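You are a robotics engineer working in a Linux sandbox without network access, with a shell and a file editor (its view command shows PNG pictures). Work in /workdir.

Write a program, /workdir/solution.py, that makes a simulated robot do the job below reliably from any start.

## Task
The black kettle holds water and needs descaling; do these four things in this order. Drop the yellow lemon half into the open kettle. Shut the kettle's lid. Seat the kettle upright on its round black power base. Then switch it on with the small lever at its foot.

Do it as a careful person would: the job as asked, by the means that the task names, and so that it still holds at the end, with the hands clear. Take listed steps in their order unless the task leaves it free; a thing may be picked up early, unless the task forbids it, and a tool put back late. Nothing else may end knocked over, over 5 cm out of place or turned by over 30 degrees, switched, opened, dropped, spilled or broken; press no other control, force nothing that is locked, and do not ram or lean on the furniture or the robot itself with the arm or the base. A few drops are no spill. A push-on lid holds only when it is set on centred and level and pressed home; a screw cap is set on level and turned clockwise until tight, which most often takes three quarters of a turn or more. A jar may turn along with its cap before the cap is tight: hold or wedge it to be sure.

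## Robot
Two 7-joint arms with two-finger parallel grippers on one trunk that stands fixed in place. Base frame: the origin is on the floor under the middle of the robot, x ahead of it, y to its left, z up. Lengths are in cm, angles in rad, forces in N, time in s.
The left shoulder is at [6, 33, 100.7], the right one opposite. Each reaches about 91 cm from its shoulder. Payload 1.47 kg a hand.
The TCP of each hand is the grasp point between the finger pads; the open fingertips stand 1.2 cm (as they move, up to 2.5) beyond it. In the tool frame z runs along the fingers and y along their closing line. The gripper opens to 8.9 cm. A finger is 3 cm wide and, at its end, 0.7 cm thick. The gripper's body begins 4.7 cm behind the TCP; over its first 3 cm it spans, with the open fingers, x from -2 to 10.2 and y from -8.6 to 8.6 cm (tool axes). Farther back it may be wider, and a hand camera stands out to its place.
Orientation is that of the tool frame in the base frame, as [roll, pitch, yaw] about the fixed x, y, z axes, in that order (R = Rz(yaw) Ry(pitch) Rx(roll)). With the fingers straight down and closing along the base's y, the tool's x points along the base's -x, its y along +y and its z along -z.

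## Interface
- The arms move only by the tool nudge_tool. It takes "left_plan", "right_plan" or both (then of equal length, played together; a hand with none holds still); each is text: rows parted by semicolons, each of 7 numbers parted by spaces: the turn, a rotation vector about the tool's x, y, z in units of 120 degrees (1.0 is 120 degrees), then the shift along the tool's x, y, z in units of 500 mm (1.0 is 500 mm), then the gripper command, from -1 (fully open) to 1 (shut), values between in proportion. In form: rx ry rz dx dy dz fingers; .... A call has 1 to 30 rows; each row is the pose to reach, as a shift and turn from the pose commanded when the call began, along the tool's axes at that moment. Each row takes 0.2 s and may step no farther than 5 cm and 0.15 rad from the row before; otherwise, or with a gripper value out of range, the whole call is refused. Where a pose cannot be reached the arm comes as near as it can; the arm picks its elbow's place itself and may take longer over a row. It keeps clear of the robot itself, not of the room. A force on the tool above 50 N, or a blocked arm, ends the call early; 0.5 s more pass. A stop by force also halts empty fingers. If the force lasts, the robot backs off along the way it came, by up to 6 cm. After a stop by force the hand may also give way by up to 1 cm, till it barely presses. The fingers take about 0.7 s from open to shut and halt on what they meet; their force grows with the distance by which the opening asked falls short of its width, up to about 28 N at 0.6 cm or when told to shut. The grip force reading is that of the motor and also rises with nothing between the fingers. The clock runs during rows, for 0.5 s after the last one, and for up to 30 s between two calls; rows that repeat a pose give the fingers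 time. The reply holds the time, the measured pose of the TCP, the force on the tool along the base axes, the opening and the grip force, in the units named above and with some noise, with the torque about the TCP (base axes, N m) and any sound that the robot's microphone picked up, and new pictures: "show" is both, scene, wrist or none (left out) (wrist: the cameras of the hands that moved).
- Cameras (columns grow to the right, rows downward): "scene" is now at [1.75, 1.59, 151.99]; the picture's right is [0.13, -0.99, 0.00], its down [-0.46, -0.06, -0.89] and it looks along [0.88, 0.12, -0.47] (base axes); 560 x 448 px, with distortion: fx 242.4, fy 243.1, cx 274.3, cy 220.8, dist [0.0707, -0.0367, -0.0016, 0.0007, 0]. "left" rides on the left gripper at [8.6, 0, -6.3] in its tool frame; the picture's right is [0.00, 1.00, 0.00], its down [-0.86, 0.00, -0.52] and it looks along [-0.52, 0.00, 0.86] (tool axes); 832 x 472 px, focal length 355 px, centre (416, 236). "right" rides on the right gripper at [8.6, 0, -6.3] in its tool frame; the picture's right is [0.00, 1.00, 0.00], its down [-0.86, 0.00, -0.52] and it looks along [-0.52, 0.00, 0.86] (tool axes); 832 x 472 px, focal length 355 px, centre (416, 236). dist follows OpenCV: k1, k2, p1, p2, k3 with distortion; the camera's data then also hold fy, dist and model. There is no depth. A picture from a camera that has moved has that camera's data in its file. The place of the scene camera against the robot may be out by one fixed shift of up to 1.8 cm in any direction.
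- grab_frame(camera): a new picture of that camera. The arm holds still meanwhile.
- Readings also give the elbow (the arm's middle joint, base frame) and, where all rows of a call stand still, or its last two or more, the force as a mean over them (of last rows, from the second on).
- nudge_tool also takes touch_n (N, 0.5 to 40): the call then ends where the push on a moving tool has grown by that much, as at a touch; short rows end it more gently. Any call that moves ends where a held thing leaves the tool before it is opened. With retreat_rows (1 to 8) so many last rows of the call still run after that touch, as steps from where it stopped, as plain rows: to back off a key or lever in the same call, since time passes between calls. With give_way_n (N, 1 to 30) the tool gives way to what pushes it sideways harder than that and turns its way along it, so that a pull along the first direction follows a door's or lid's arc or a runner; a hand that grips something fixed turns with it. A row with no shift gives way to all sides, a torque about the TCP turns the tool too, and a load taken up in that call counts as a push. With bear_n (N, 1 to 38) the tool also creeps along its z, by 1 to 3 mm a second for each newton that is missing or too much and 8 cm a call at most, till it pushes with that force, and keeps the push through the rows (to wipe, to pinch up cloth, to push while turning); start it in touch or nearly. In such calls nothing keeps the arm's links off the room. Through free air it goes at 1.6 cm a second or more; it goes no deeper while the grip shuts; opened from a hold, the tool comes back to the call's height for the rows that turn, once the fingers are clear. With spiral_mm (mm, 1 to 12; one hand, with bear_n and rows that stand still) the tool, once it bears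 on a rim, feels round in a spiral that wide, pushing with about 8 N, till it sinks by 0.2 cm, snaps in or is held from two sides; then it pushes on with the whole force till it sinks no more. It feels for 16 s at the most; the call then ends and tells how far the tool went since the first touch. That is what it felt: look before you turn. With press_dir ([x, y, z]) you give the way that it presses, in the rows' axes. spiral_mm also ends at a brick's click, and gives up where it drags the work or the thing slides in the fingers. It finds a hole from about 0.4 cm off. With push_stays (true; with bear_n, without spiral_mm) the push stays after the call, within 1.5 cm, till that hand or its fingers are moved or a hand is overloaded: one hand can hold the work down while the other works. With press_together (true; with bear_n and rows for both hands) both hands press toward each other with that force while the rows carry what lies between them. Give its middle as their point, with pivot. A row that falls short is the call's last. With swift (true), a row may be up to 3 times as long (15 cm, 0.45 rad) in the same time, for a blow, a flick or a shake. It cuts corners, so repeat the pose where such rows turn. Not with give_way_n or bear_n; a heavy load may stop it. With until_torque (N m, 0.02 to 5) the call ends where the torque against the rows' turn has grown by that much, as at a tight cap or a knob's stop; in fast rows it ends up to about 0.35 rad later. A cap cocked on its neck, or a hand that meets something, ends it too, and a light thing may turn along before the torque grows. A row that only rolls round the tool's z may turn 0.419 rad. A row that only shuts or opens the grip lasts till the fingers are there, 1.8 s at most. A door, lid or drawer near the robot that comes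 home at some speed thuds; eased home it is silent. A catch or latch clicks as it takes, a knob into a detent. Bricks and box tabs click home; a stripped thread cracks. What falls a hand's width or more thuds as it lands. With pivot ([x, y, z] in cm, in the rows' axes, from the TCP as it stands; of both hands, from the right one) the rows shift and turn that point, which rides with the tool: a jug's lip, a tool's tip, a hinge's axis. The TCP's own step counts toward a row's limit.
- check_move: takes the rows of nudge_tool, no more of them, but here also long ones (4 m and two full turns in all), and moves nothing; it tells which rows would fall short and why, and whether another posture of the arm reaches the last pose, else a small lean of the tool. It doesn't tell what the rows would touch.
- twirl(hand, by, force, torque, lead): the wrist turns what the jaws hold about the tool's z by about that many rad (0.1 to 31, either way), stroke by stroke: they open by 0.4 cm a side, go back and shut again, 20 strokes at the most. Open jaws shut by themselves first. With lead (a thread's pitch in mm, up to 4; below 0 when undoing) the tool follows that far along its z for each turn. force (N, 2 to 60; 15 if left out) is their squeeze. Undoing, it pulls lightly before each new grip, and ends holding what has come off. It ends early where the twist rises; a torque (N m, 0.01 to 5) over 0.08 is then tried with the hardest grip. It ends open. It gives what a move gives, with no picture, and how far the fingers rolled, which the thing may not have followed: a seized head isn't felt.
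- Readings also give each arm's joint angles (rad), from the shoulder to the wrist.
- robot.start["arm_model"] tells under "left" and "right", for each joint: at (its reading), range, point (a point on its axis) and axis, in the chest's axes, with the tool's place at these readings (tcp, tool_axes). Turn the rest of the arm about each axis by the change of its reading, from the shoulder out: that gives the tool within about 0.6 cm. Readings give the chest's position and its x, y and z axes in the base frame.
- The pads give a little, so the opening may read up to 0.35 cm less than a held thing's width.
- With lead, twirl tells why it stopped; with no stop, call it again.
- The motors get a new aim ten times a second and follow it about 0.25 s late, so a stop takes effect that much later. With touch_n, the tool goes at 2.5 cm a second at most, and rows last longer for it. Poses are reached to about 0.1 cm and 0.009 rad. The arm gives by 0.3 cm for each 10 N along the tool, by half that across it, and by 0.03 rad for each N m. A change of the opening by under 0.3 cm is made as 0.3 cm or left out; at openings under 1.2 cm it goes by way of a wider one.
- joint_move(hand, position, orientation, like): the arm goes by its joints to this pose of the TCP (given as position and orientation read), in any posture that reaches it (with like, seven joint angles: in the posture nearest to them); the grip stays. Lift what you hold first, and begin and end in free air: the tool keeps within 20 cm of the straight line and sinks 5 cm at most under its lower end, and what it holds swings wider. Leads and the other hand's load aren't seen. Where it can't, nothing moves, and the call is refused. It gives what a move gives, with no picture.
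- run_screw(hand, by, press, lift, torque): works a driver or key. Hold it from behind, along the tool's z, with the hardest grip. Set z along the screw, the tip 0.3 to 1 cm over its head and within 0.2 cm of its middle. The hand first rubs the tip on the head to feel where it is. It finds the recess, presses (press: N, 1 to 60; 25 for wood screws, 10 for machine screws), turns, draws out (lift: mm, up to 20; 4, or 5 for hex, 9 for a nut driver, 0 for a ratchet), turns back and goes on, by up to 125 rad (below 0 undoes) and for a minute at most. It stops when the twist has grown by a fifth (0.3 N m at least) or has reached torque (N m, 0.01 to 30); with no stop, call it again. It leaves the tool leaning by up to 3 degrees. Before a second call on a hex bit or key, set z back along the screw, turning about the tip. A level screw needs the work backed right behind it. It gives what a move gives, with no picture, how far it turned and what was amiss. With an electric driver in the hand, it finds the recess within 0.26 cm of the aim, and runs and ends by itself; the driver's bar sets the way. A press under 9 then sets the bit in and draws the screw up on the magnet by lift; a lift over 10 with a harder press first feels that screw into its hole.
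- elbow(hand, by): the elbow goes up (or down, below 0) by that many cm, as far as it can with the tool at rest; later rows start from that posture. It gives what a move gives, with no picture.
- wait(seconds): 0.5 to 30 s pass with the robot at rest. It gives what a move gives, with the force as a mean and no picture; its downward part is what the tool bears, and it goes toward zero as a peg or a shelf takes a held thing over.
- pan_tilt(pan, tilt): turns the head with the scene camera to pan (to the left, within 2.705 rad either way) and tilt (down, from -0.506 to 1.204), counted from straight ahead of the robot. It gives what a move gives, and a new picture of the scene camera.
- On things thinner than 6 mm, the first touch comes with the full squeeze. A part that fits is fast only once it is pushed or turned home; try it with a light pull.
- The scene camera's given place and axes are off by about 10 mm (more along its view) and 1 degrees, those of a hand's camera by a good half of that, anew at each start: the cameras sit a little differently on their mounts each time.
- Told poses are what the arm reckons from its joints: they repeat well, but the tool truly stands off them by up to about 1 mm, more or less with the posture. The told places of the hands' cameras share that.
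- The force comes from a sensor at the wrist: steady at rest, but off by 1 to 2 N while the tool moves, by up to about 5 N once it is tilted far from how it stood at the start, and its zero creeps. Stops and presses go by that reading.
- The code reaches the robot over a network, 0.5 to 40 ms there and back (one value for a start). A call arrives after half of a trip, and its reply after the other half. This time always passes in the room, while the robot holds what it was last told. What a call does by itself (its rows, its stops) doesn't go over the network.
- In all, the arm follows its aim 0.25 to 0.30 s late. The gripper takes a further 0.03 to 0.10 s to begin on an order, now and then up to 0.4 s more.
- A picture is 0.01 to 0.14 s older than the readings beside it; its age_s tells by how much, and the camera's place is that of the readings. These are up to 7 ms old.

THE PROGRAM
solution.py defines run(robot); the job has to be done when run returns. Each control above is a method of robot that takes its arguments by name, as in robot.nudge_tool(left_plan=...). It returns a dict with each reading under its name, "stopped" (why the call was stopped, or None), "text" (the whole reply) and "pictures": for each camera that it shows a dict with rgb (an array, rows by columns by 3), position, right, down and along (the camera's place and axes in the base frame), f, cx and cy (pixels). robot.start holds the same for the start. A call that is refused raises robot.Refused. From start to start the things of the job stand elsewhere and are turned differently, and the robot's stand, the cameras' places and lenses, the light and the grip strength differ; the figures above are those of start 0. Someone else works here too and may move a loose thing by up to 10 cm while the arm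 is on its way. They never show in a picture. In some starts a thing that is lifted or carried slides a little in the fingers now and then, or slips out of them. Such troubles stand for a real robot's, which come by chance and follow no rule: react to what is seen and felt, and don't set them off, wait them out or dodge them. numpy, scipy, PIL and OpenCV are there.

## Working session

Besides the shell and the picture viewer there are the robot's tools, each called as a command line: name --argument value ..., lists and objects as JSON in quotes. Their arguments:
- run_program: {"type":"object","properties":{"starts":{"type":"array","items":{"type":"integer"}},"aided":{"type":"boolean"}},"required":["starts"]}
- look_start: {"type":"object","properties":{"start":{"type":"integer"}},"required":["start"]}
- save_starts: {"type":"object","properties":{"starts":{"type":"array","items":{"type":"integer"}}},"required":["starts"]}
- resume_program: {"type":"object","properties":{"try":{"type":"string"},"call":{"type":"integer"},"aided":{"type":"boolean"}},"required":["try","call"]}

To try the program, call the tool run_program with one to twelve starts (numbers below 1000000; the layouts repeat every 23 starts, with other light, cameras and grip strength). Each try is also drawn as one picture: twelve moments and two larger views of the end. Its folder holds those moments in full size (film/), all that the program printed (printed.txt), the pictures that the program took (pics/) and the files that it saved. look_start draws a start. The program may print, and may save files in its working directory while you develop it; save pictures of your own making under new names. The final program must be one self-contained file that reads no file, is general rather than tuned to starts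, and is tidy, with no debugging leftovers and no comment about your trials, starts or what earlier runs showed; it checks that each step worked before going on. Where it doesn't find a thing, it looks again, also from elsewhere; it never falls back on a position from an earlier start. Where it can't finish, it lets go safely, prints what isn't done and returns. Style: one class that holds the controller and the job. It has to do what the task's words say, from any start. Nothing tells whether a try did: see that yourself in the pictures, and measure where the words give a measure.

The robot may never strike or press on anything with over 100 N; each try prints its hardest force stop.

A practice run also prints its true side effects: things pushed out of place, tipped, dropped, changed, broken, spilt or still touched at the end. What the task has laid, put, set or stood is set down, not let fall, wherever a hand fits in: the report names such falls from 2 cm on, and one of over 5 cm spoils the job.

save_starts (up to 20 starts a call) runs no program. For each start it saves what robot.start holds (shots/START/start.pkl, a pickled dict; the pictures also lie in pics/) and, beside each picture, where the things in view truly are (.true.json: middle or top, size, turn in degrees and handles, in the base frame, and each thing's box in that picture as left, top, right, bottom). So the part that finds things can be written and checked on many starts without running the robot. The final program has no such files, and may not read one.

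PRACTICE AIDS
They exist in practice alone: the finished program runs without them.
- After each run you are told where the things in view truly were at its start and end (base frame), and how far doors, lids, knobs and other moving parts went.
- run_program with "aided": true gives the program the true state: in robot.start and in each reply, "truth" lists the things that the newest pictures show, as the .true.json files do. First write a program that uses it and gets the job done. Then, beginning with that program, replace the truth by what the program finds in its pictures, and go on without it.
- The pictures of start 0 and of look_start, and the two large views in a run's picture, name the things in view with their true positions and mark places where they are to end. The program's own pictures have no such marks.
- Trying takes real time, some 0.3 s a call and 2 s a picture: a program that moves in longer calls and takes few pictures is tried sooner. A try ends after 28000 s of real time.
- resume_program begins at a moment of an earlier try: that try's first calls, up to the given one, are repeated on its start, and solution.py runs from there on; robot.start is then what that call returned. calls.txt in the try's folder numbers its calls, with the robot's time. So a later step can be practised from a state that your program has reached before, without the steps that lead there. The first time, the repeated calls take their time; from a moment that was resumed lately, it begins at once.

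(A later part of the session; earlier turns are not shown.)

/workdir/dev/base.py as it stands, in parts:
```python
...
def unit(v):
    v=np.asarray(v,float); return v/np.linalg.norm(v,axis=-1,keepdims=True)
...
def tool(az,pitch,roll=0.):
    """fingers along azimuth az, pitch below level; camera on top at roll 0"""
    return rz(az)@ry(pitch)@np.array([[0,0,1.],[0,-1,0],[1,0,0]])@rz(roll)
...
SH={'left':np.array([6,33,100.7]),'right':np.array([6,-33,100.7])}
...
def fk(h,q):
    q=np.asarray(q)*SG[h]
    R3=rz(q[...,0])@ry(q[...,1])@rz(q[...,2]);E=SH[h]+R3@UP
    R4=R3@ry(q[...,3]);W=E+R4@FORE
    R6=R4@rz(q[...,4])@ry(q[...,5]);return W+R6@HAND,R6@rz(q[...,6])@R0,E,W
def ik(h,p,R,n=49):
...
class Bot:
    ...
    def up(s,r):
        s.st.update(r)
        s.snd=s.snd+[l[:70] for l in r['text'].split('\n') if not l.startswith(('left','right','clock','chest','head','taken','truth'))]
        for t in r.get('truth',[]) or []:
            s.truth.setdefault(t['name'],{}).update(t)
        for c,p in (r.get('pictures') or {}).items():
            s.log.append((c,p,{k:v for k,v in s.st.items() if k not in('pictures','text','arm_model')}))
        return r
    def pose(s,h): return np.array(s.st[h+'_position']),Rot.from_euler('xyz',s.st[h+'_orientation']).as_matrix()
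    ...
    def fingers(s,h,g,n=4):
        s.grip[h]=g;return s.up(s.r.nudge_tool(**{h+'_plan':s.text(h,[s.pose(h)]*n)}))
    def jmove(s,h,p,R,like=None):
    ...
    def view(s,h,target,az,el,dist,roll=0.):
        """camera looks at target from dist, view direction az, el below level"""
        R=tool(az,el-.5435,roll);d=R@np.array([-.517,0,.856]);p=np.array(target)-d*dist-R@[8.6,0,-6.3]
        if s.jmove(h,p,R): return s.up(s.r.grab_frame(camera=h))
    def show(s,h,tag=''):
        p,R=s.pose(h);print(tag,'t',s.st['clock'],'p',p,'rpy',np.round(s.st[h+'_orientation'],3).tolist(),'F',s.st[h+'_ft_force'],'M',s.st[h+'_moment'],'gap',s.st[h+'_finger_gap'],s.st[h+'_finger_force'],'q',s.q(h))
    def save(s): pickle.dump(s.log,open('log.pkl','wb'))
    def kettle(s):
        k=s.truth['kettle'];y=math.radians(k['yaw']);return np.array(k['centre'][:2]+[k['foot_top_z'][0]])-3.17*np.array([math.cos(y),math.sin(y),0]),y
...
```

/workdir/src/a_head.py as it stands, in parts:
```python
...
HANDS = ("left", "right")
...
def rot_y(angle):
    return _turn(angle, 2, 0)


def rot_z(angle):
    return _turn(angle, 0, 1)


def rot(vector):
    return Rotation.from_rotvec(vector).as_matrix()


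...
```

View /workdir/pics/m.png

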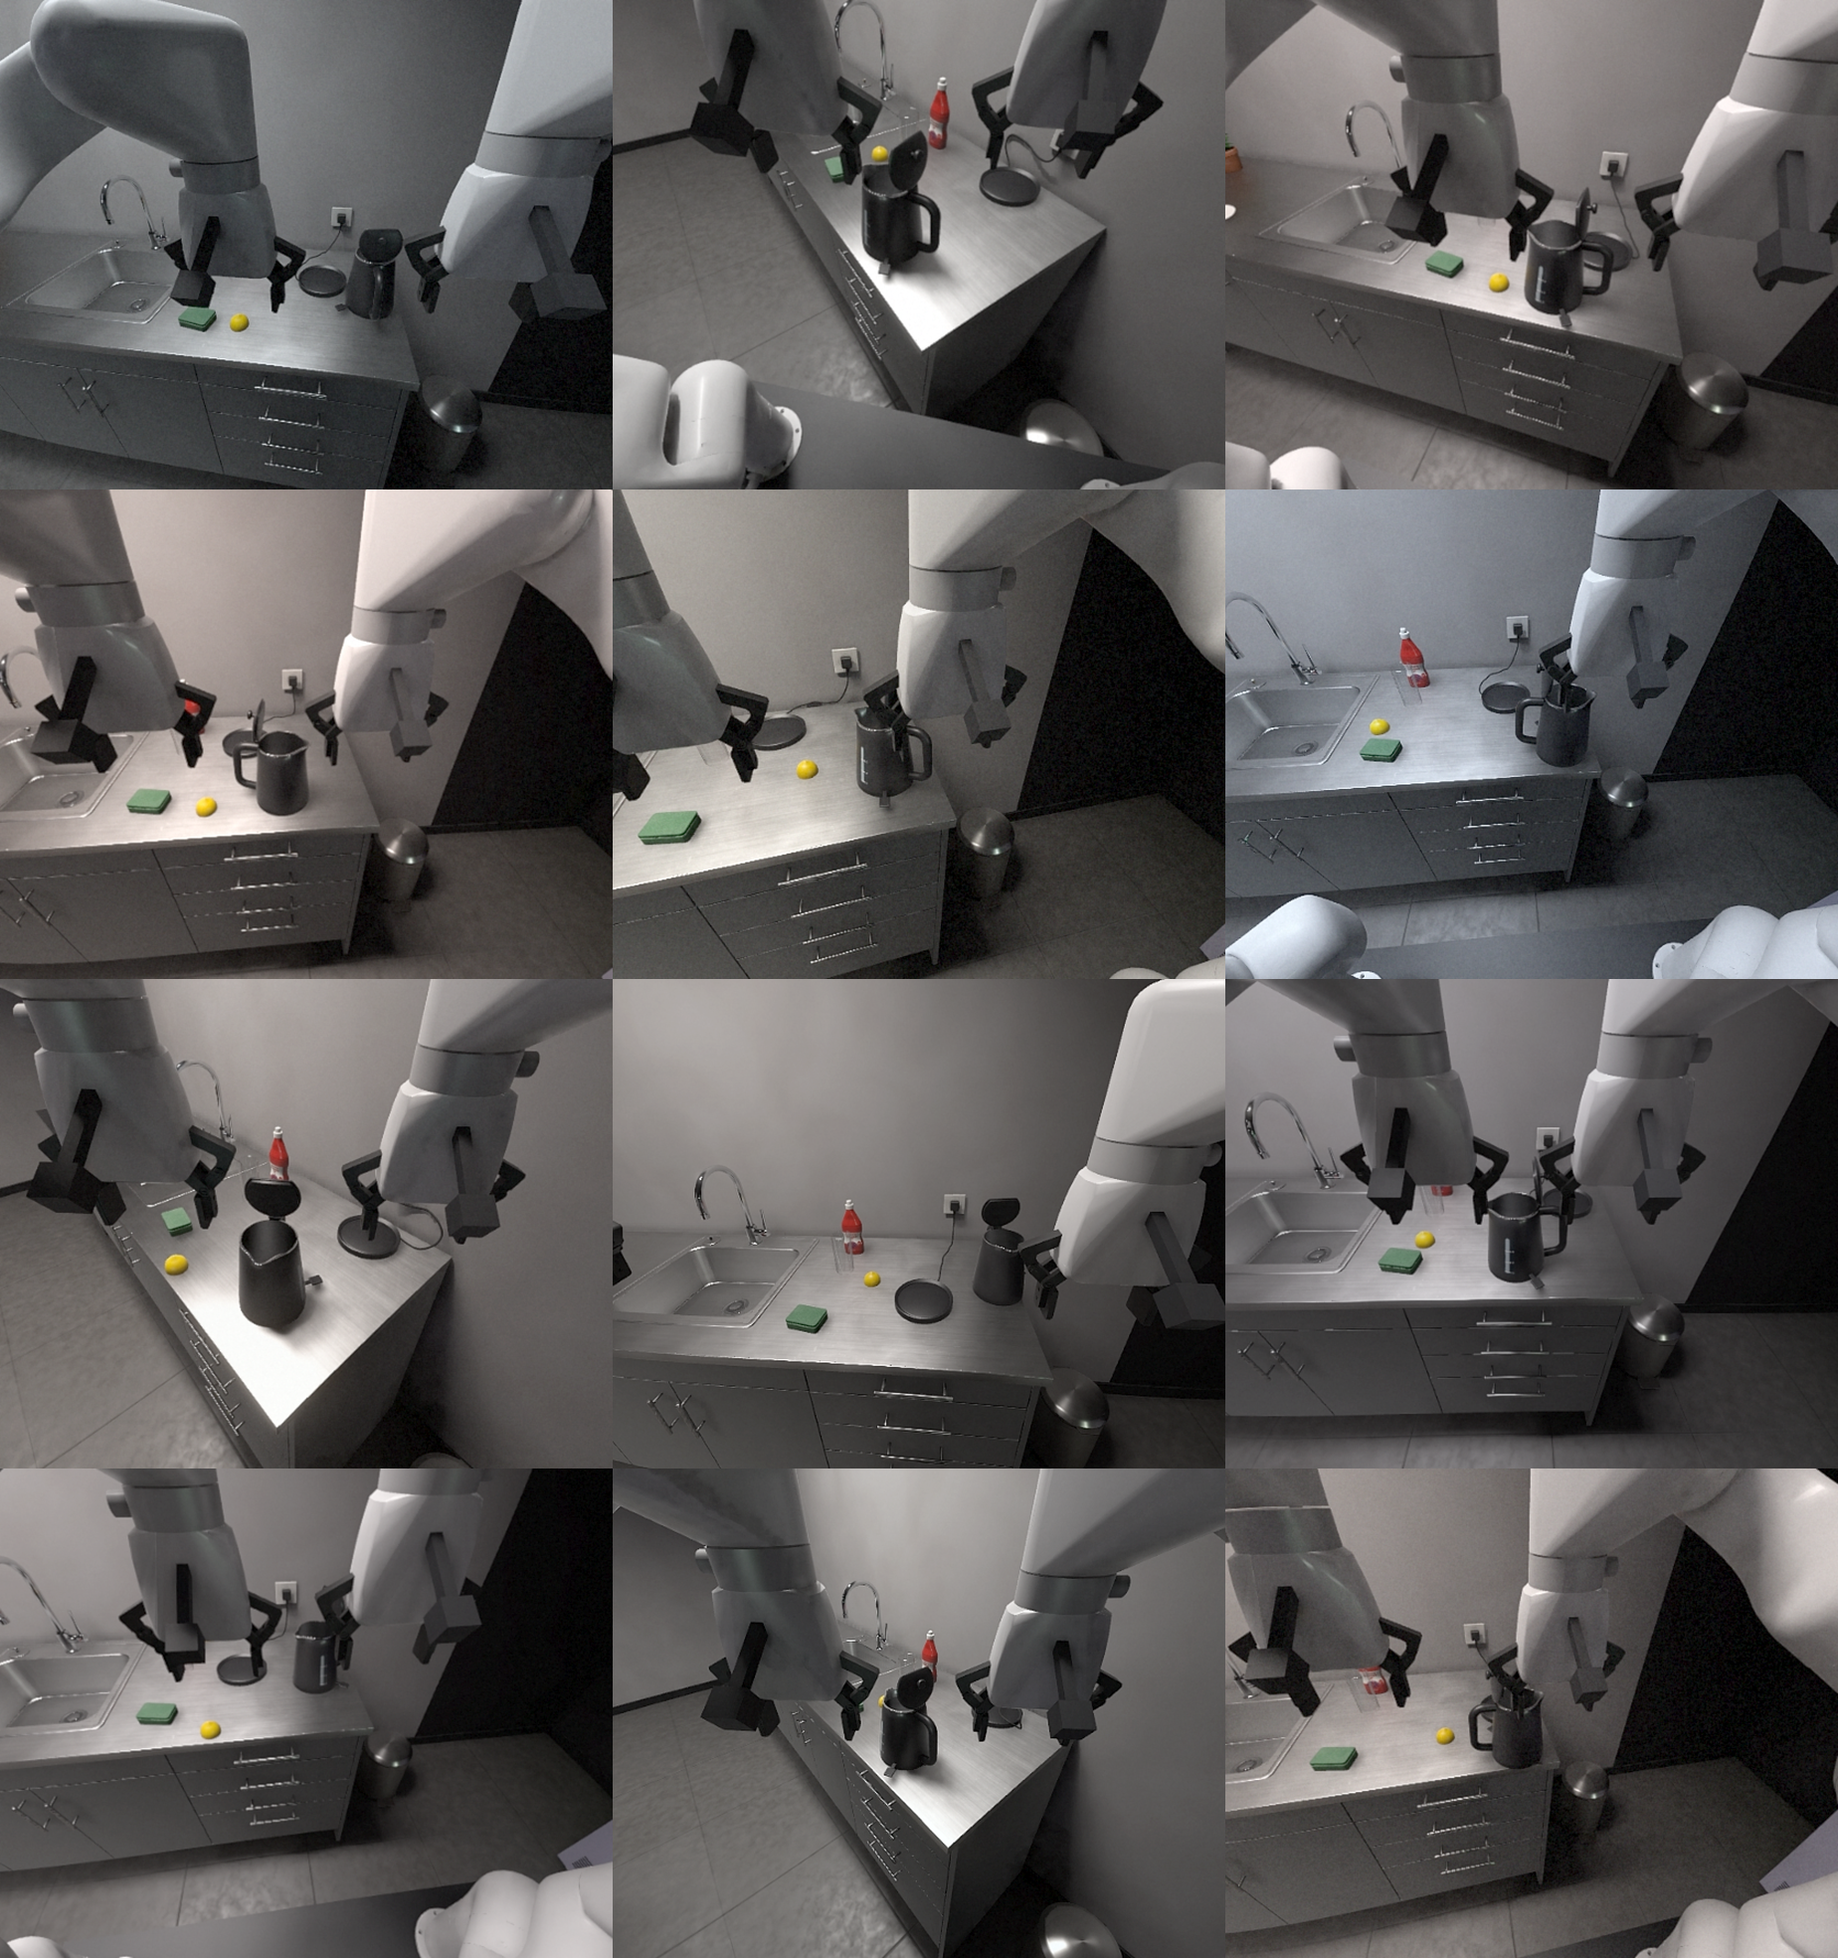

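```bash
cd /workdir && cat > dev/park.py <<'EOF'
exec(open('dev/base.py').read())
for h,cam,tg in (('left',(30,42,140),(66,10,98)),('left',(28,40,142),(66,10,98)),('right',(30,-36,140),(66,4,98)),('right',(28,-34,142),(66,4,98))):
    d=np.array(tg,float)-cam;az=np.arctan2(d[1],d[0]);el=-np.arcsin(unit(d)[2]);R=tool(az,el-.5435);p=np.array(cam)-R@[8.6,0,-6.3]
    Q=ik(h,p,R,25);E,W=fk(h,Q)[2:];print(h,p,az,el)
    for q,e,w in zip(Q,E,W):
        if e[2]>110 and abs(q[2])<1.7 and abs(q[0])<2.2:print('  ',q,e,w)
import pickle
for i in range(12):
    s=pickle.load(open(f'shots/{i}/start.pkl','rb'));print(s['left_joint angles'],s['right_joint angles'])
EOF
python3 dev/park.py; cat dev/e1.py dev/e2.py; tail -30 runs/002_start2/calls.txt | cut -c1-200
```

```text
left [ 33.53  38.86 130.44] -0.7266423406817256 0.7171155967463252
   [ 0.31 -1.3  -0.57  2.41  0.47  0.95 -0.98] [-18.88  44.08 112.71] [ 10.61  50.77 130.56]
   [ 0.01 -1.12 -0.51  2.37  0.79  1.14 -1.23] [-18.33  35.72 117.63] [ 10.27  49.95 132.2 ]
   [-0.59 -0.88 -0.32  2.32  1.15  1.57 -1.48] [-10.95  23.57 123.28] [ 10.24  49.44 133.99]
   [ 1.2  -1.31 -0.48  1.87  2.69 -1.04  2.95] [ -1.57  59.17 112.69] [ 17.28  55.24 142.05]
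   [ 1.04 -1.21 -0.6   1.85  2.96 -0.99  2.7 ] [ -4.68  56.82 115.01] [ 18.39  56.63 141.49]
   [ 0.73 -0.99 -0.79  1.86 -2.81 -1.01  2.21] [ -8.16  50.84 119.87] [ 19.99  59.04 139.19]
   [ 0.56 -0.84 -0.86  1.89 -2.54 -1.09  1.97] [ -8.56  46.76 122.72] [ 20.4   59.92 137.59]
   [ 0.3  -0.65 -0.87  1.93 -2.27 -1.25  1.72] [ -7.21  41.25 126.07] [ 20.5   60.5  135.82]
   [-0.36 -0.37 -0.55  1.99 -1.94 -1.58  1.48] [ -1.1   33.25 129.61] [ 20.29  60.75 133.99]
left [ 31.55  37.2  132.35] -0.668289418830584 0.7376621267045609
   [ 0.38 -1.4  -0.48  2.42  0.29  0.91 -0.74] [-19.14  45.82 110.17] [  8.52  48.86 131.59]
   [ 0.12 -1.27 -0.45  2.39  0.61  1.03 -0.98] [-20.07  38.45 114.  ] [  7.98  47.74 132.97]
   [-0.28 -1.09 -0.38  2.35  0.94  1.3  -1.23] [-17.36  28.29 118.54] [  7.72  46.89 134.61]
   [-1.2  -0.89 -0.09  2.29  1.36  1.96 -1.48] [ -1.42  15.09 123.29] [  7.74  46.35 136.39]
   [ 1.06 -1.21 -0.44  1.85  2.81 -1.02  2.95] [ -4.77  56.54 115.4 ] [ 14.57  52.45 144.43]
   [ 0.72 -1.03 -0.63  1.84 -2.96 -0.99  2.46] [ -9.23  50.48 119.37] [ 16.41  55.26 142.89]
   [ 0.54 -0.92 -0.69  1.86 -2.69 -1.05  2.21] [-10.19  46.64 121.63] [ 17.    56.44 141.57]
   [ 0.31 -0.78 -0.73  1.9  -2.43 -1.16  1.97] [ -9.93  41.77 124.27] [ 17.33  57.36 139.98]
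   [-0.08 -0.59 -0.65  1.95 -2.14 -1.37  1.72] [ -7.03  35.16 127.38] [ 17.37  57.97 138.22]
   [-2.2  -0.96  0.26  2.29  1.79  2.68 -1.48] [ 19.49  16.72 121.65] [  7.74  46.35 136.39]
   [ 1.71 -1.4  -0.08  1.96  2.1  -1.41 -2.7 ] [ 10.37  60.65 110.81] [ 11.59  48.85 143.86]
   [ 1.39 -1.34 -0.25  1.91  2.39 -1.17 -2.95] [  2.22  60.09 112.44] [ 12.78  50.18 144.43]
right [ 33.5  -32.11 130.71] 0.83798122500839 0.6627115160815915
   [-0.66 -0.96 -0.19  2.42  1.3   1.64 -1.48] [-11.13 -20.83 121.78] [ 11.43 -45.33 132.93]
   [ 0.09 -1.19 -0.42  2.47  0.9   1.07 -1.23] [-19.06 -37.34 116.17] [ 11.58 -45.76 131.12]
   [ 0.42 -1.35 -0.48  2.51  0.57  0.84 -0.98] [-18.22 -46.35 111.7 ] [ 12.07 -46.47 129.46]
   [-1.95 -1.02  0.29  2.42  1.84  2.6  -1.48] [ 15.68 -12.83 120.33] [ 11.43 -45.33 132.93]
   [-0.3  -0.48 -0.44  2.11 -1.88 -1.5   1.48] [ -3.54 -32.43 128.89] [ 22.67 -55.45 132.93]
   [ 0.37 -0.73 -0.75  2.06 -2.22 -1.14  1.72] [ -8.4  -42.39 125.01] [ 22.78 -55.25 134.78]
   [ 0.63 -0.91 -0.76  2.01 -2.5  -0.98  1.97] [ -8.6  -48.13 121.77] [ 22.55 -54.76 136.56]
   [ 0.81 -1.03 -0.72  1.98 -2.76 -0.89  2.21] [ -7.49 -52.02 119.2 ] [ 21.99 -54.   138.16]
   [ 0.95 -1.13 -0.64  1.96 -3.01 -0.86  2.46] [ -5.77 -54.93 117.03] [ 21.14 -53.01 139.5 ]
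   [ 1.09 -1.22 -0.56  1.96  3.02 -0.86  2.7 ] [ -3.55 -57.27 115.05] [ 20.05 -51.87 140.48]
   [ 1.23 -1.3  -0.47  1.98  2.77 -0.89  2.95] [ -0.67 -59.22 113.1 ] [ 18.78 -50.63 141.06]
right [ 31.55 -30.45 132.59] 0.7853981633974483 0.6860728879544348
   [-0.24 -1.16 -0.27  2.43  1.06  1.26 -1.23] [-18.49 -28.57 117.03] [  8.95 -42.92 133.58]
   [ 0.22 -1.31 -0.35  2.48  0.72  0.93 -0.98] [-20.03 -40.6  112.98] [  9.37 -43.68 131.93]
   [ 1.38 -1.3  -0.26  2.    2.48 -0.99 -2.95] [  2.28 -59.68 113.36] [ 14.   -45.96 143.48]
   [ 1.65 -1.37 -0.15  2.04  2.2  -1.17 -2.7 ] [  8.87 -60.49 111.75] [ 12.69 -44.76 142.91]
   [ 2.13 -1.41  0.03  2.1   1.85 -1.56 -2.46] [ 20.85 -56.78 110.7 ] [ 11.47 -43.74 141.93]
   [-2.19 -1.13  0.25  2.43  2.08  2.8  -1.23] [ 21.13 -13.97 117.88] [  8.95 -42.92 133.58]
   [-0.02 -0.67 -0.53  2.07 -2.07 -1.28  1.72] [ -8.77 -35.43 126.43] [ 19.7  -52.93 137.22]
   [ 0.38 -0.84 -0.62  2.02 -2.37 -1.05  1.97] [-10.49 -42.97 123.39] [ 19.52 -52.39 139.  ]
   [ 0.61 -0.96 -0.61  1.98 -2.64 -0.94  2.21] [ -9.88 -47.88 121.02] [ 19.03 -51.58 140.6 ]
   [ 0.79 -1.05 -0.56  1.95 -2.89 -0.88  2.46] [ -8.4  -51.45 119.09] [ 18.26 -50.53 141.93]
   [ 1.1  -1.2  -0.41  1.95  2.88 -0.88  2.95] [ -3.79 -56.69 115.84] [ 16.04 -48.   143.48]
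[0.892, -0.3, -0.129, 1.332, -0.044, 2.105, -2.396] [0.677, -0.218, 0.014, 1.176, 0.003, 2.182, -2.447]
[1.042, -0.49, -0.211, 1.461, -0.119, 2.157, -2.351] [0.784, -0.024, 0.037, 1.058, 0.0, 2.11, -2.32]
[0.785, -0.335, -0.068, 1.365, -0.026, 2.112, -2.436] [0.679, -0.147, 0.07, 1.192, 0.012, 2.096, -2.386]
[0.757, -0.267, -0.054, 1.215, -0.017, 2.192, -2.447] [0.684, -0.22, 0.035, 1.264, 0.01, 2.096, -2.421]
[0.681, -0.241, 0.03, 1.283, 0.007, 2.098, -2.429] [0.766, -0.284, -0.045, 1.321, -0.014, 2.103, -2.424]
[-0.808, -0.304, 0.065, 1.339, 0.023, 2.107, 2.407] [0.661, -0.265, 0.033, 1.306, 0.007, 2.101, -2.443]
[0.796, -0.274, -0.086, 1.197, -0.03, 2.217, -2.443] [0.763, -0.204, -0.017, 1.25, -0.005, 2.096, -2.398]
[-0.841, -0.309, 0.159, 1.339, 0.058, 2.108, 2.482] [0.878, -0.33, -0.124, 1.358, -0.047, 2.11, -2.405]
[0.606, -0.175, 0.115, 1.215, 0.024, 2.096, -2.41] [0.689, -0.185, 0.045, 1.229, 0.01, 2.096, -2.402]
[0.667, -0.017, 0.154, 1.049, 0.003, 2.112, -2.321] [0.77, -0.253, -0.063, 1.194, -0.017, 2.199, -2.44]
[0.969, -0.326, -0.188, 1.26, -0.075, 2.201, -2.396] [0.667, -0.12, 0.094, 1.166, 0.012, 2.096, -2.375]
[0.71, -0.079, 0.03, 0.986, 0.002, 2.231, -2.402] [0.749, -0.271, -0.03, 1.312, -0.009, 2.1, -2.426]
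def run(robot):
    b=Bot(robot);print(robot.start.keys());print(robot.start['truth'])
    K,y=b.kettle();print(K,y)
    r=b.jmove('left',[30,50,135],tool(0,.6));print(r['text'])
    r=b.jmove('right',[30,-45,135],tool(0,.6));b.show('right')
    for pan,tilt in[(0.1,.6),(1.2,.4),(-1.2,.4),(0,-.2),(.1,1.2)]:
        r=b.up(robot.pan_tilt(pan=pan,tilt=tilt))
    print(r['text'])
    c=K+[0,0,13]
    for az,el,d in[(-.9,.7,42),(-.5,.7,42),(-.4,1.3,45),(0,.6,35)]:
        r=b.view('left',c,az,el,d);b.show('left')
    print(r['text'])
    b.view('left',b.truth['lemon half']['centre'],-.3,1.,45)
    b.jmove('left',[30,50,135],tool(0,.6))
    for az,el,d in[(0.6,.7,42),(1.1,.7,42),(1.5,.9,42),(.8,1.3,45)]:
        r=b.view('right',c,az,el,d);b.show('right')
    b.view('right',b.truth['kettle base']['top'],.9,.9,32)
    b.save()
def run(robot):
    b=Bot(robot)
    K,y=b.kettle();U=np.array([np.cos(y),np.sin(y),0]);Z=np.array([0,0,1.])
    def tr(tag):
        r=b.up(robot.grab_frame(camera='scene'));k=b.truth['kettle'];b.show('right',tag);print('    ',k['centre'],k['yaw'],'tilt',k['tilt'],'lid',b.truth['kettle lid']['now'],[l for l in b.snd])
        b.snd=[]
    b.snd=[]
    up0=b.up
    def up(r):
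        for l in r['text'].split('\n'):
            if not l.startswith(('left_','right_','clock','chest','head','taken','truth')): b.snd.append(l[:200])
        return up0(r)
    b.up=up
    b.jmove('left',[30,50,135],tool(0,.6))
    b.fingers('right',1)
    R=tool(y+np.pi-.3,.8)
    def lid(a,d,n):
        a=np.radians(a);return K+U*(6.25-d*np.cos(a)+n*np.sin(a))+Z*(19.9+d*np.sin(a)+n*np.cos(a))
    tip=R[:,2]*2.4
    b.jmove('right',lid(82,10,7)-tip,R);tr('pre')
    for a in(75,60,45,30,15,5):
        b.move('right',lid(a,10,1.5)-tip,step=1.5);tr('lid %d'%a)
    b.move('right',lid(0,10,-1.5)-tip,step=1.5,touch_n=10);tr('press')
    b.move('right',lid(0,10,8)-tip);tr('off')
    b.move('right',K+U*22+Z*28-tip);b.fingers('right',-1)
    for name,az,pitch,r,z in[('rad20',0,.35,12.3,12),('rad45',0,.8,11.8,16.5),('top',0,1.45,9.3,17.5)]:
        K,y=b.kettle();U=np.array([np.cos(y),np.sin(y),0])
        R=tool(y+np.pi+az,pitch);G=K+U*r+Z*z
        b.jmove('right',G-R[:,2]*9,R);b.up(robot.grab_frame(camera='right'))
        b.move('right',G,step=2);b.fingers('right',1,6);tr(name+' grip')
        b.move('right',G+Z*2,step=1);tr('lift2')
        b.move('right',G+Z*6,step=1);tr('lift6');b.up(robot.grab_frame(camera='right'))
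        b.up(robot.wait(seconds=5));tr('wait')
        b.move('right',G,step=1);tr('down')
        b.fingers('right',-1,6);b.move('right',G-R[:,2]*9,step=2);tr('back')
    b.save()
1 7.6 s joint_move
2 14.2 s joint_move
3 15.3 s pan_tilt
4 17.1 s pan_tilt
5 19.7 s pan_tilt
6 21.6 s pan_tilt
7 23.5 s pan_tilt
8 25.6 s joint_move
9 25.6 s grab_frame
10 27.2 s joint_move
11 27.3 s grab_frame
12 30.3 s joint_move
13 30.4 s grab_frame
14 33.1 s joint_move
15 33.1 s grab_frame
16 35.6 s joint_move
17 35.6 s grab_frame
18 37.5 s joint_move
19 39.7 s joint_move
20 39.8 s grab_frame
21 42.0 s joint_move
22 42.0 s grab_frame
23 46.9 s joint_move
24 46.9 s grab_frame
25 49.3 s joint_move
26 49.4 s grab_frame
27 51.3 s joint_move
28 51.3 s grab_frame
```

```bash
cd /workdir && cat > dev/park.py <<'EOF'
exec(open('dev/base.py').read())
for h,cam,tg in (('left',(38,42,138),(68,10,98)),('left',(38,40,140),(68,8,98)),('right',(36,-34,140),(68,6,98)),('right',(38,-32,140),(68,8,98))):
    d=np.array(tg,float)-cam;az=np.arctan2(d[1],d[0]);el=-np.arcsin(unit(d)[2]);R=tool(az,el-.5435);p=np.array(cam)-R@[8.6,0,-6.3]
    Q=ik(h,p,R,73);E,W=fk(h,Q)[2:];print(h,p,az,el)
    for q,e,w in zip(Q,E,W):
        if e[2]>118 and abs(q[2])<1.7 and abs(q[0])<2.2 and q[5]>0:print('  ',q,e,w)
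EOF
python3 dev/park.py
```

```text
left [ 41.08  38.71 128.34] -0.8176450458327023 0.7393626618528379
   [ 0.43 -1.04 -0.68  2.31  0.63  0.94 -1.23] [-13.64  45.7  119.12] [ 18.96  51.84 130.64]
   [ 0.33 -0.96 -0.65  2.3   0.74  1.   -1.31] [-13.51  42.98 120.85] [ 18.91  51.63 131.23]
   [ 0.19 -0.88 -0.6   2.28  0.86  1.09 -1.39] [-12.93  39.76 122.65] [ 18.89  51.45 131.82]
   [ 0.01 -0.79 -0.53  2.27  0.99  1.22 -1.47] [-11.63  35.89 124.51] [ 18.91  51.3  132.43]
   [-0.26 -0.69 -0.4   2.25  1.13  1.38 -1.56] [ -9.04  31.1  126.32] [ 18.97  51.19 133.04]
   [-0.75 -0.61 -0.12  2.23  1.3   1.65 -1.64] [ -3.62  24.97 127.7 ] [ 19.06  51.11 133.65]
   [-2.12 -0.88  0.59  2.23  1.84  2.48 -1.64] [ 18.76  17.71 122.83] [ 19.06  51.11 133.65]
left [ 40.92  36.89 130.23] -0.8176450458327023 0.7636993790052733
   [ 0.54 -1.09 -0.65  2.29  0.49  0.88 -1.07] [-13.05  47.96 118.  ] [ 19.05  50.49 132.03]
   [ 0.44 -1.03 -0.62  2.28  0.6   0.93 -1.15] [-13.34  45.6  119.5 ] [ 18.93  50.21 132.57]
   [ 0.34 -0.96 -0.59  2.27  0.72  0.99 -1.23] [-13.35  42.88 121.05] [ 18.84  49.96 133.14]
   [ 0.2  -0.89 -0.54  2.25  0.84  1.08 -1.31] [-12.97  39.66 122.65] [ 18.8   49.74 133.72]
   [ 0.02 -0.81 -0.47  2.24  0.96  1.19 -1.39] [-11.93  35.81 124.29] [ 18.79  49.55 134.31]
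   [-0.24 -0.73 -0.35  2.22  1.1   1.35 -1.47] [ -9.74  31.07 125.89] [ 18.82  49.4  134.91]
   [-0.67 -0.65 -0.13  2.2   1.27  1.6  -1.56] [ -5.08  25.02 127.15] [ 18.89  49.27 135.52]
   [-2.09 -0.9   0.54  2.2   1.87  2.48 -1.56] [ 18.29  16.72 122.38] [ 18.89  49.27 135.52]
right [ 39.13 -30.09 130.59] 0.8960553845713439 0.6867651779454722
   [-0.97 -0.81  0.09  2.33  1.5   1.8  -1.56] [ -3.6  -18.28 124.73] [ 17.93 -44.43 134.01]
   [-0.25 -0.85 -0.24  2.35  1.23  1.32 -1.48] [-12.43 -29.61 123.83] [ 17.9  -44.52 133.39]
   [ 0.05 -0.93 -0.36  2.37  1.07  1.12 -1.39] [-14.42 -35.96 122.16] [ 17.91 -44.64 132.78]
   [ 0.25 -1.   -0.43  2.39  0.94  0.98 -1.31] [-14.89 -40.55 120.52] [ 17.96 -44.79 132.18]
   [ 0.39 -1.06 -0.48  2.4   0.82  0.88 -1.23] [-14.71 -44.08 118.98] [ 18.05 -44.97 131.59]
   [-1.33 -0.86  0.25  2.33  1.64  2.05 -1.56] [  2.79 -14.45 123.76] [ 17.93 -44.43 134.01]
   [-1.83 -1.01  0.43  2.35  1.91  2.44 -1.48] [ 13.85 -12.14 120.43] [ 17.9  -44.52 133.39]
   [-2.01 -1.08  0.47  2.37  2.07  2.58 -1.39] [ 18.21 -12.54 118.55] [ 17.91 -44.64 132.78]
right [ 40.94 -28.08 130.53] 0.9272952180016122 0.698659824721463
   [-0.99 -0.79  0.18  2.31  1.55  1.79 -1.56] [ -2.71 -18.12 124.96] [ 20.22 -43.04 134.24]
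   [-0.15 -0.81 -0.23  2.33  1.23  1.25 -1.48] [-11.71 -31.56 124.58] [ 20.19 -43.14 133.63]
   [ 0.16 -0.89 -0.36  2.35  1.07  1.05 -1.39] [-13.04 -37.89 123.05] [ 20.2  -43.27 133.02]
   [ 0.35 -0.95 -0.44  2.36  0.93  0.92 -1.31] [-13.12 -42.33 121.52] [ 20.25 -43.42 132.42]
   [ 0.49 -1.02 -0.49  2.38  0.81  0.82 -1.23] [-12.69 -45.68 120.09] [ 20.34 -43.61 131.83]
   [ 0.59 -1.07 -0.52  2.39  0.69  0.75 -1.15] [-12.03 -48.33 118.76] [ 20.47 -43.82 131.26]
   [-1.11 -0.81  0.23  2.31  1.59  1.87 -1.56] [ -0.85 -16.65 124.61] [ 20.22 -43.04 134.24]
   [-1.74 -1.    0.46  2.33  1.91  2.34 -1.48] [ 11.92 -11.62 120.55] [ 20.19 -43.14 133.63]
   [-1.92 -1.09  0.5   2.35  2.07  2.5  -1.39] [ 16.59 -11.54 118.41] [ 20.2  -43.27 133.02]
```

```bash
cd /workdir && cat > src/b_arm.py <<'EOF'
# The arms: two mirrored chains of joints that turn about z, y, z, y, z, y, z.
SHOULDER = {"left": np.array([6.0, 33.0, 100.7]), "right": np.array([6.0, -33.0, 100.7])}
SIGNS = {"left": np.array([-1.0, 1, -1, 1, -1, 1, -1]), "right": np.ones(7)}
UPPER_ARM = np.array([5.25, 0.0, 29.3])
FOREARM = np.array([-7.75, 0.0, 34.25])
WRIST_TO_TCP = np.array([-7.6, 0.0, 24.68])
FLANGE = np.diag([-1.0, -1.0, 1.0])
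LOWEST = np.array([-3.054, -2.024, -3.054, -0.052, -3.054, -1.658, -3.054])
HIGHEST = np.array([3.054, 2.059, 3.054, 3.159, 3.054, 3.106, 3.054])
ELBOW_STRAIGHT = 0.4
WRIST_REACH = 64.6
REST = np.array([0.1, -0.8, -0.5, 2.22, 0.85, 1.15, -1.3])
OPEN = 8.9

# Balls that fill the right arm: the joint that carries each, its place from that joint, its radius.
ARM_BALLS = np.array([
    (1, 0, 9, 8, 6), (1, 0, 8, 13, 6), (1, 0, 0, 14, 6), (2, -5, 0, -8, 5.8), (2, 0, 0, 0, 5.8),
    (3, 0, -8.5, 0, 5.8), (3, -4, -8.5, 6, 5.5), (3, -7.75, -8, 12, 5.8), (3, -7.75, 0, 12.5, 5.6),
    (4, 0, 0, -15, 5), (4, 0, -4, -9, 5), (4, 0, -6.5, -4, 4.5), (4, 0, -6, 0, 4.8),
    (5, 0, 0.5, 0, 5.2), (5, -6.5, 0, -0.5, 5), (5, -7.6, 0, 5.5, 4.5)])


def chain(hand, joints):
    """Origin and axes of each of the seven joints; the last pair is the tool's pose."""
    joints = np.asarray(joints) * SIGNS[hand]
    axes = [rot_z(joints[..., 0])]
    for k in range(1, 7):
        axes.append(axes[-1] @ (rot_y if k % 2 else rot_z)(joints[..., k]))
    axes[6] = axes[6] @ FLANGE
    elbow = SHOULDER[hand] + axes[2] @ UPPER_ARM
    wrist = elbow + axes[3] @ FOREARM
    shoulder = np.broadcast_to(SHOULDER[hand], elbow.shape)
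    origins = [shoulder, shoulder, elbow, elbow, wrist, wrist, wrist + axes[5] @ WRIST_TO_TCP]
    return np.stack(origins, -2), np.stack(axes, -3)


def postures(hand, point, axes):
    """Joint angles that reach a tool pose, for a sweep of the last joint."""
    last = np.linspace(-2.95, 2.95, 61)
    sixth = axes @ FLANGE @ rot_z(-last)
    wrist = point - sixth @ WRIST_TO_TCP - SHOULDER[hand]
    upper, fore = np.linalg.norm(UPPER_ARM), np.linalg.norm(FOREARM)
    bend = ((wrist ** 2).sum(1) - upper ** 2 - fore ** 2) / (2 * upper * fore)
    elbow = np.arccos(np.clip(bend, -1, 1)) + ELBOW_STRAIGHT
    fourth, line = rot_y(elbow), unit(wrist)
    own_line = unit(UPPER_ARM + fourth @ FOREARM)
    own_hinge = np.broadcast_to([0.0, 1.0, 0.0], line.shape)
    own = np.stack([own_line, own_hinge, np.cross(own_line, own_hinge)], 1)
    # The arm swivels about the shoulder-wrist line until the fifth and sixth axes are square.
    along = (sixth[:, :, 1] * line).sum(1)
    across = sixth[:, :, 1] - along[:, None] * line
    fifth = (own @ fourth[:, :, 2:])[..., 0]
    swivel = -fifth[:, 0] * along / (fifth[:, 2] * np.linalg.norm(across, axis=1) + 1e-9)
    possible = (np.abs(bend) < 1) & (np.abs(swivel) < 1)
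    found = []
    for angle in np.arccos(np.clip(swivel, -1, 1)) * [[1], [-1]]:
        normal = (np.cos(angle)[:, None] * unit(across)
                  + np.sin(angle)[:, None] * np.cross(line, unit(across)))
        third = np.stack([line, np.cross(normal, line), normal], 2) @ own
        rest = (third @ fourth).transpose(0, 2, 1) @ sixth
        for s in (1, -1):
            found.append(np.c_[
                np.arctan2(s * third[:, 1, 2], s * third[:, 0, 2]),
                s * np.arccos(np.clip(third[:, 2, 2], -1, 1)),
                np.arctan2(s * third[:, 2, 1], -s * third[:, 2, 0]), elbow,
                np.arctan2(-rest[:, 0, 1], rest[:, 1, 1]),
                np.arctan2(-rest[:, 2, 0], rest[:, 2, 2]), last][possible])
    found = np.vstack(found) * SIGNS[hand]
    return found[((found > LOWEST) & (found < HIGHEST)).all(1)]


def track(hand, joints, point, axes):
    """The least joint motion that takes the tool to a near pose, and by how much it misses."""
    for _ in range(3):
        origins, frames = chain(hand, joints)
        hinges = np.stack([frames[:, k, :, 1 if k % 2 else 2] for k in range(7)], 1)
        hinges = hinges * SIGNS[hand][:, None]
        slope = np.concatenate([np.cross(hinges, origins[:, 6:] - origins) / 30, hinges], 2)
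        miss = np.c_[(point - origins[:, 6]) / 30, np.cross(frames[:, 6], axes, axis=1).sum(2) / 2]
        square = slope.transpose(0, 2, 1) @ slope + 1e-4 * np.eye(6)
        joints = joints + (slope @ np.linalg.solve(square, miss[..., None]))[..., 0]
    return joints, 30 * np.linalg.norm(miss, axis=1)


def fingertip(gap):
    """How far the fingertips stand beyond the TCP."""
    return 2.5 - 1.3 * (gap / OPEN) ** 2.5


def hand_balls(points, axes, gap):
    """Balls (x, y, z, radius) that fill the hand; the first ten are its fingers."""
    gap = np.asarray(gap, float)
    tip, half = fingertip(gap), gap / 2
    rows = [(x, side * (half + out), tip - back, radius) for side in (1, -1)
            for x, out, back, radius in ((0.8, 0.35, 0.7, 0.75), (-0.8, 0.35, 0.7, 0.75),
                                         (0, 0.5, 2.6, 1.5), (0, 1.3, 5.2, 1.7), (0, 2.6, 8, 1.7))]
    rows += [(0, side * y, z, radius) for side in (1, -1)
             for y, z, radius in ((2.6, -7.8, 3.0), (2.2, -11.5, 3.7))]
    rows += [(0, 0, -15.5, 4.5), (9.1, 0, -8, 2.4), (5.5, 0, -10.5, 1.6)]
    local = np.stack([np.stack(np.broadcast_arrays(*row, gap)[:4], -1) for row in rows], -2)
    centres = points[..., None, :] + local[..., :3] @ np.swapaxes(axes, -1, -2)
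    return np.concatenate([centres, np.broadcast_to(local[..., 3:], centres[..., :1].shape)], -1)


def arm_balls(hand, joints, gap):
    """Balls that fill an arm and then its hand."""
    origins, axes = chain(hand, joints)
    joint = ARM_BALLS[:, 0].astype(int)
    local = ARM_BALLS[:, 1:4] * [1, SIGNS[hand][0], 1]
    centres = origins[..., joint, :] + (axes[..., joint, :, :] @ local[..., None])[..., 0]
    arm = np.concatenate([centres, np.broadcast_to(ARM_BALLS[:, 4:], centres[..., :1].shape)], -1)
    return np.concatenate([arm, hand_balls(origins[..., 6, :], axes[..., 6, :, :], gap)], -2)


def clear_of(balls, posts):
    """Each ball's distance to the nearest upright cylinder (x, y, radius, bottom, top)."""
    x, y, z, radius = np.moveaxis(balls, -1, 0).astype(np.float32)
    least = np.full(x.shape, 99.0, np.float32)
    for px, py, width, bottom, top in np.asarray(posts, np.float32):
        side = np.sqrt((x - px) ** 2 + (y - py) ** 2) - width
        over = np.maximum(z - top, bottom - z)
        least = np.minimum(least, np.sqrt(np.maximum(side, 0) ** 2 + np.maximum(over, 0) ** 2))
    return least - radius


EOF
cat > dev/t_arm.py <<'EOF'
exec(open('src/a_head.py').read());exec(open('src/b_arm.py').read())
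np.set_printoptions(precision=2,suppress=True,linewidth=170)
rng=np.random.default_rng(0)
for h in HANDS:
    o,a=chain(h,REST);print(o[[2,4,6]],a[6]@[-.517,0,.856],a[6][:,1])
    t=time.time();Q=postures(h,o[6],a[6]);print(len(Q),time.time()-t,np.abs(Q-REST).max(1).min());O,A=chain(h,Q);print(np.abs(O[:,6]-o[6]).max(),np.abs(A[:,6]-a[6]).max())
    Q=np.tile(REST,(400,1));t=time.time();q,m=track(h,Q,o[6]+rng.normal(0,3,(400,3)),a[6]@rot(rng.normal(0,.1,(400,3))));print(time.time()-t,m.max())
    Q=np.tile(REST,(400,40,1));t=time.time();B=arm_balls(h,Q,np.full(40,8.));print(B.shape,time.time()-t);t=time.time();clear_of(B,np.ones((20,5)));print(time.time()-t)
EOF
python3 dev/t_arm.py
```

```text
[[-11.47  37.28 124.42]
 [ 19.88  49.54 134.42]
 [ 41.9   37.26 128.81]] [ 0.45 -0.49 -0.75] [-0.71 -0.7   0.04]
104 0.0014371871948242188 0.045409067724670765
0.0036371260253815763 9.247689836122674e-10
0.00543975830078125 1.2441122186884708
(400, 40, 33, 4) 0.14639759063720703
0.15211105346679688
[[-11.47 -37.28 124.42]
 [ 19.88 -49.54 134.42]
 [ 41.9  -37.26 128.81]] [ 0.45  0.49 -0.75] [ 0.71 -0.7  -0.04]
104 0.0012145042419433594 0.045409067724670904
0.0036371260253815763 9.247689836122674e-10
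0.0044019222259521484 0.5715490156755478
(400, 40, 33, 4) 0.09574127197265625
0.15814781188964844
```

```bash
cd /workdir && cat > dev/e9.py <<'EOF'
REST = np.array([0.1, -0.8, -0.5, 2.22, 0.85, 1.15, -1.3])
def run(robot):
    b=Bot(robot)
    for h in SH:
        p,R,_,_=fk(h,REST);b.jmove(h,p,R,REST);b.show(h)
    b.up(robot.pan_tilt(pan=0.1,tilt=.65))
    for h in SH: b.up(robot.grab_frame(camera=h))
    K,y=b.kettle()
    for h in SH:
        d=K-SH[h];az=math.atan2(d[1],d[0])+(-.35 if h=='left' else .35)
        b.view(h,K+[0,0,12],az,.9,38);b.up(robot.wait(seconds=.5));b.log.pop() if b.log[-1][0]==h and len(b.log)>6 else None;b.up(robot.grab_frame(camera=h))
        if h=='left':p,R,_,_=fk(h,REST);b.jmove(h,p,R,REST)
    pickle.dump(b.truth,open('truth.pkl','wb'));b.save();print(list(b.truth))
EOF
cat dev/base.py dev/e9.py > solution.py
```

```text
(no output)
```

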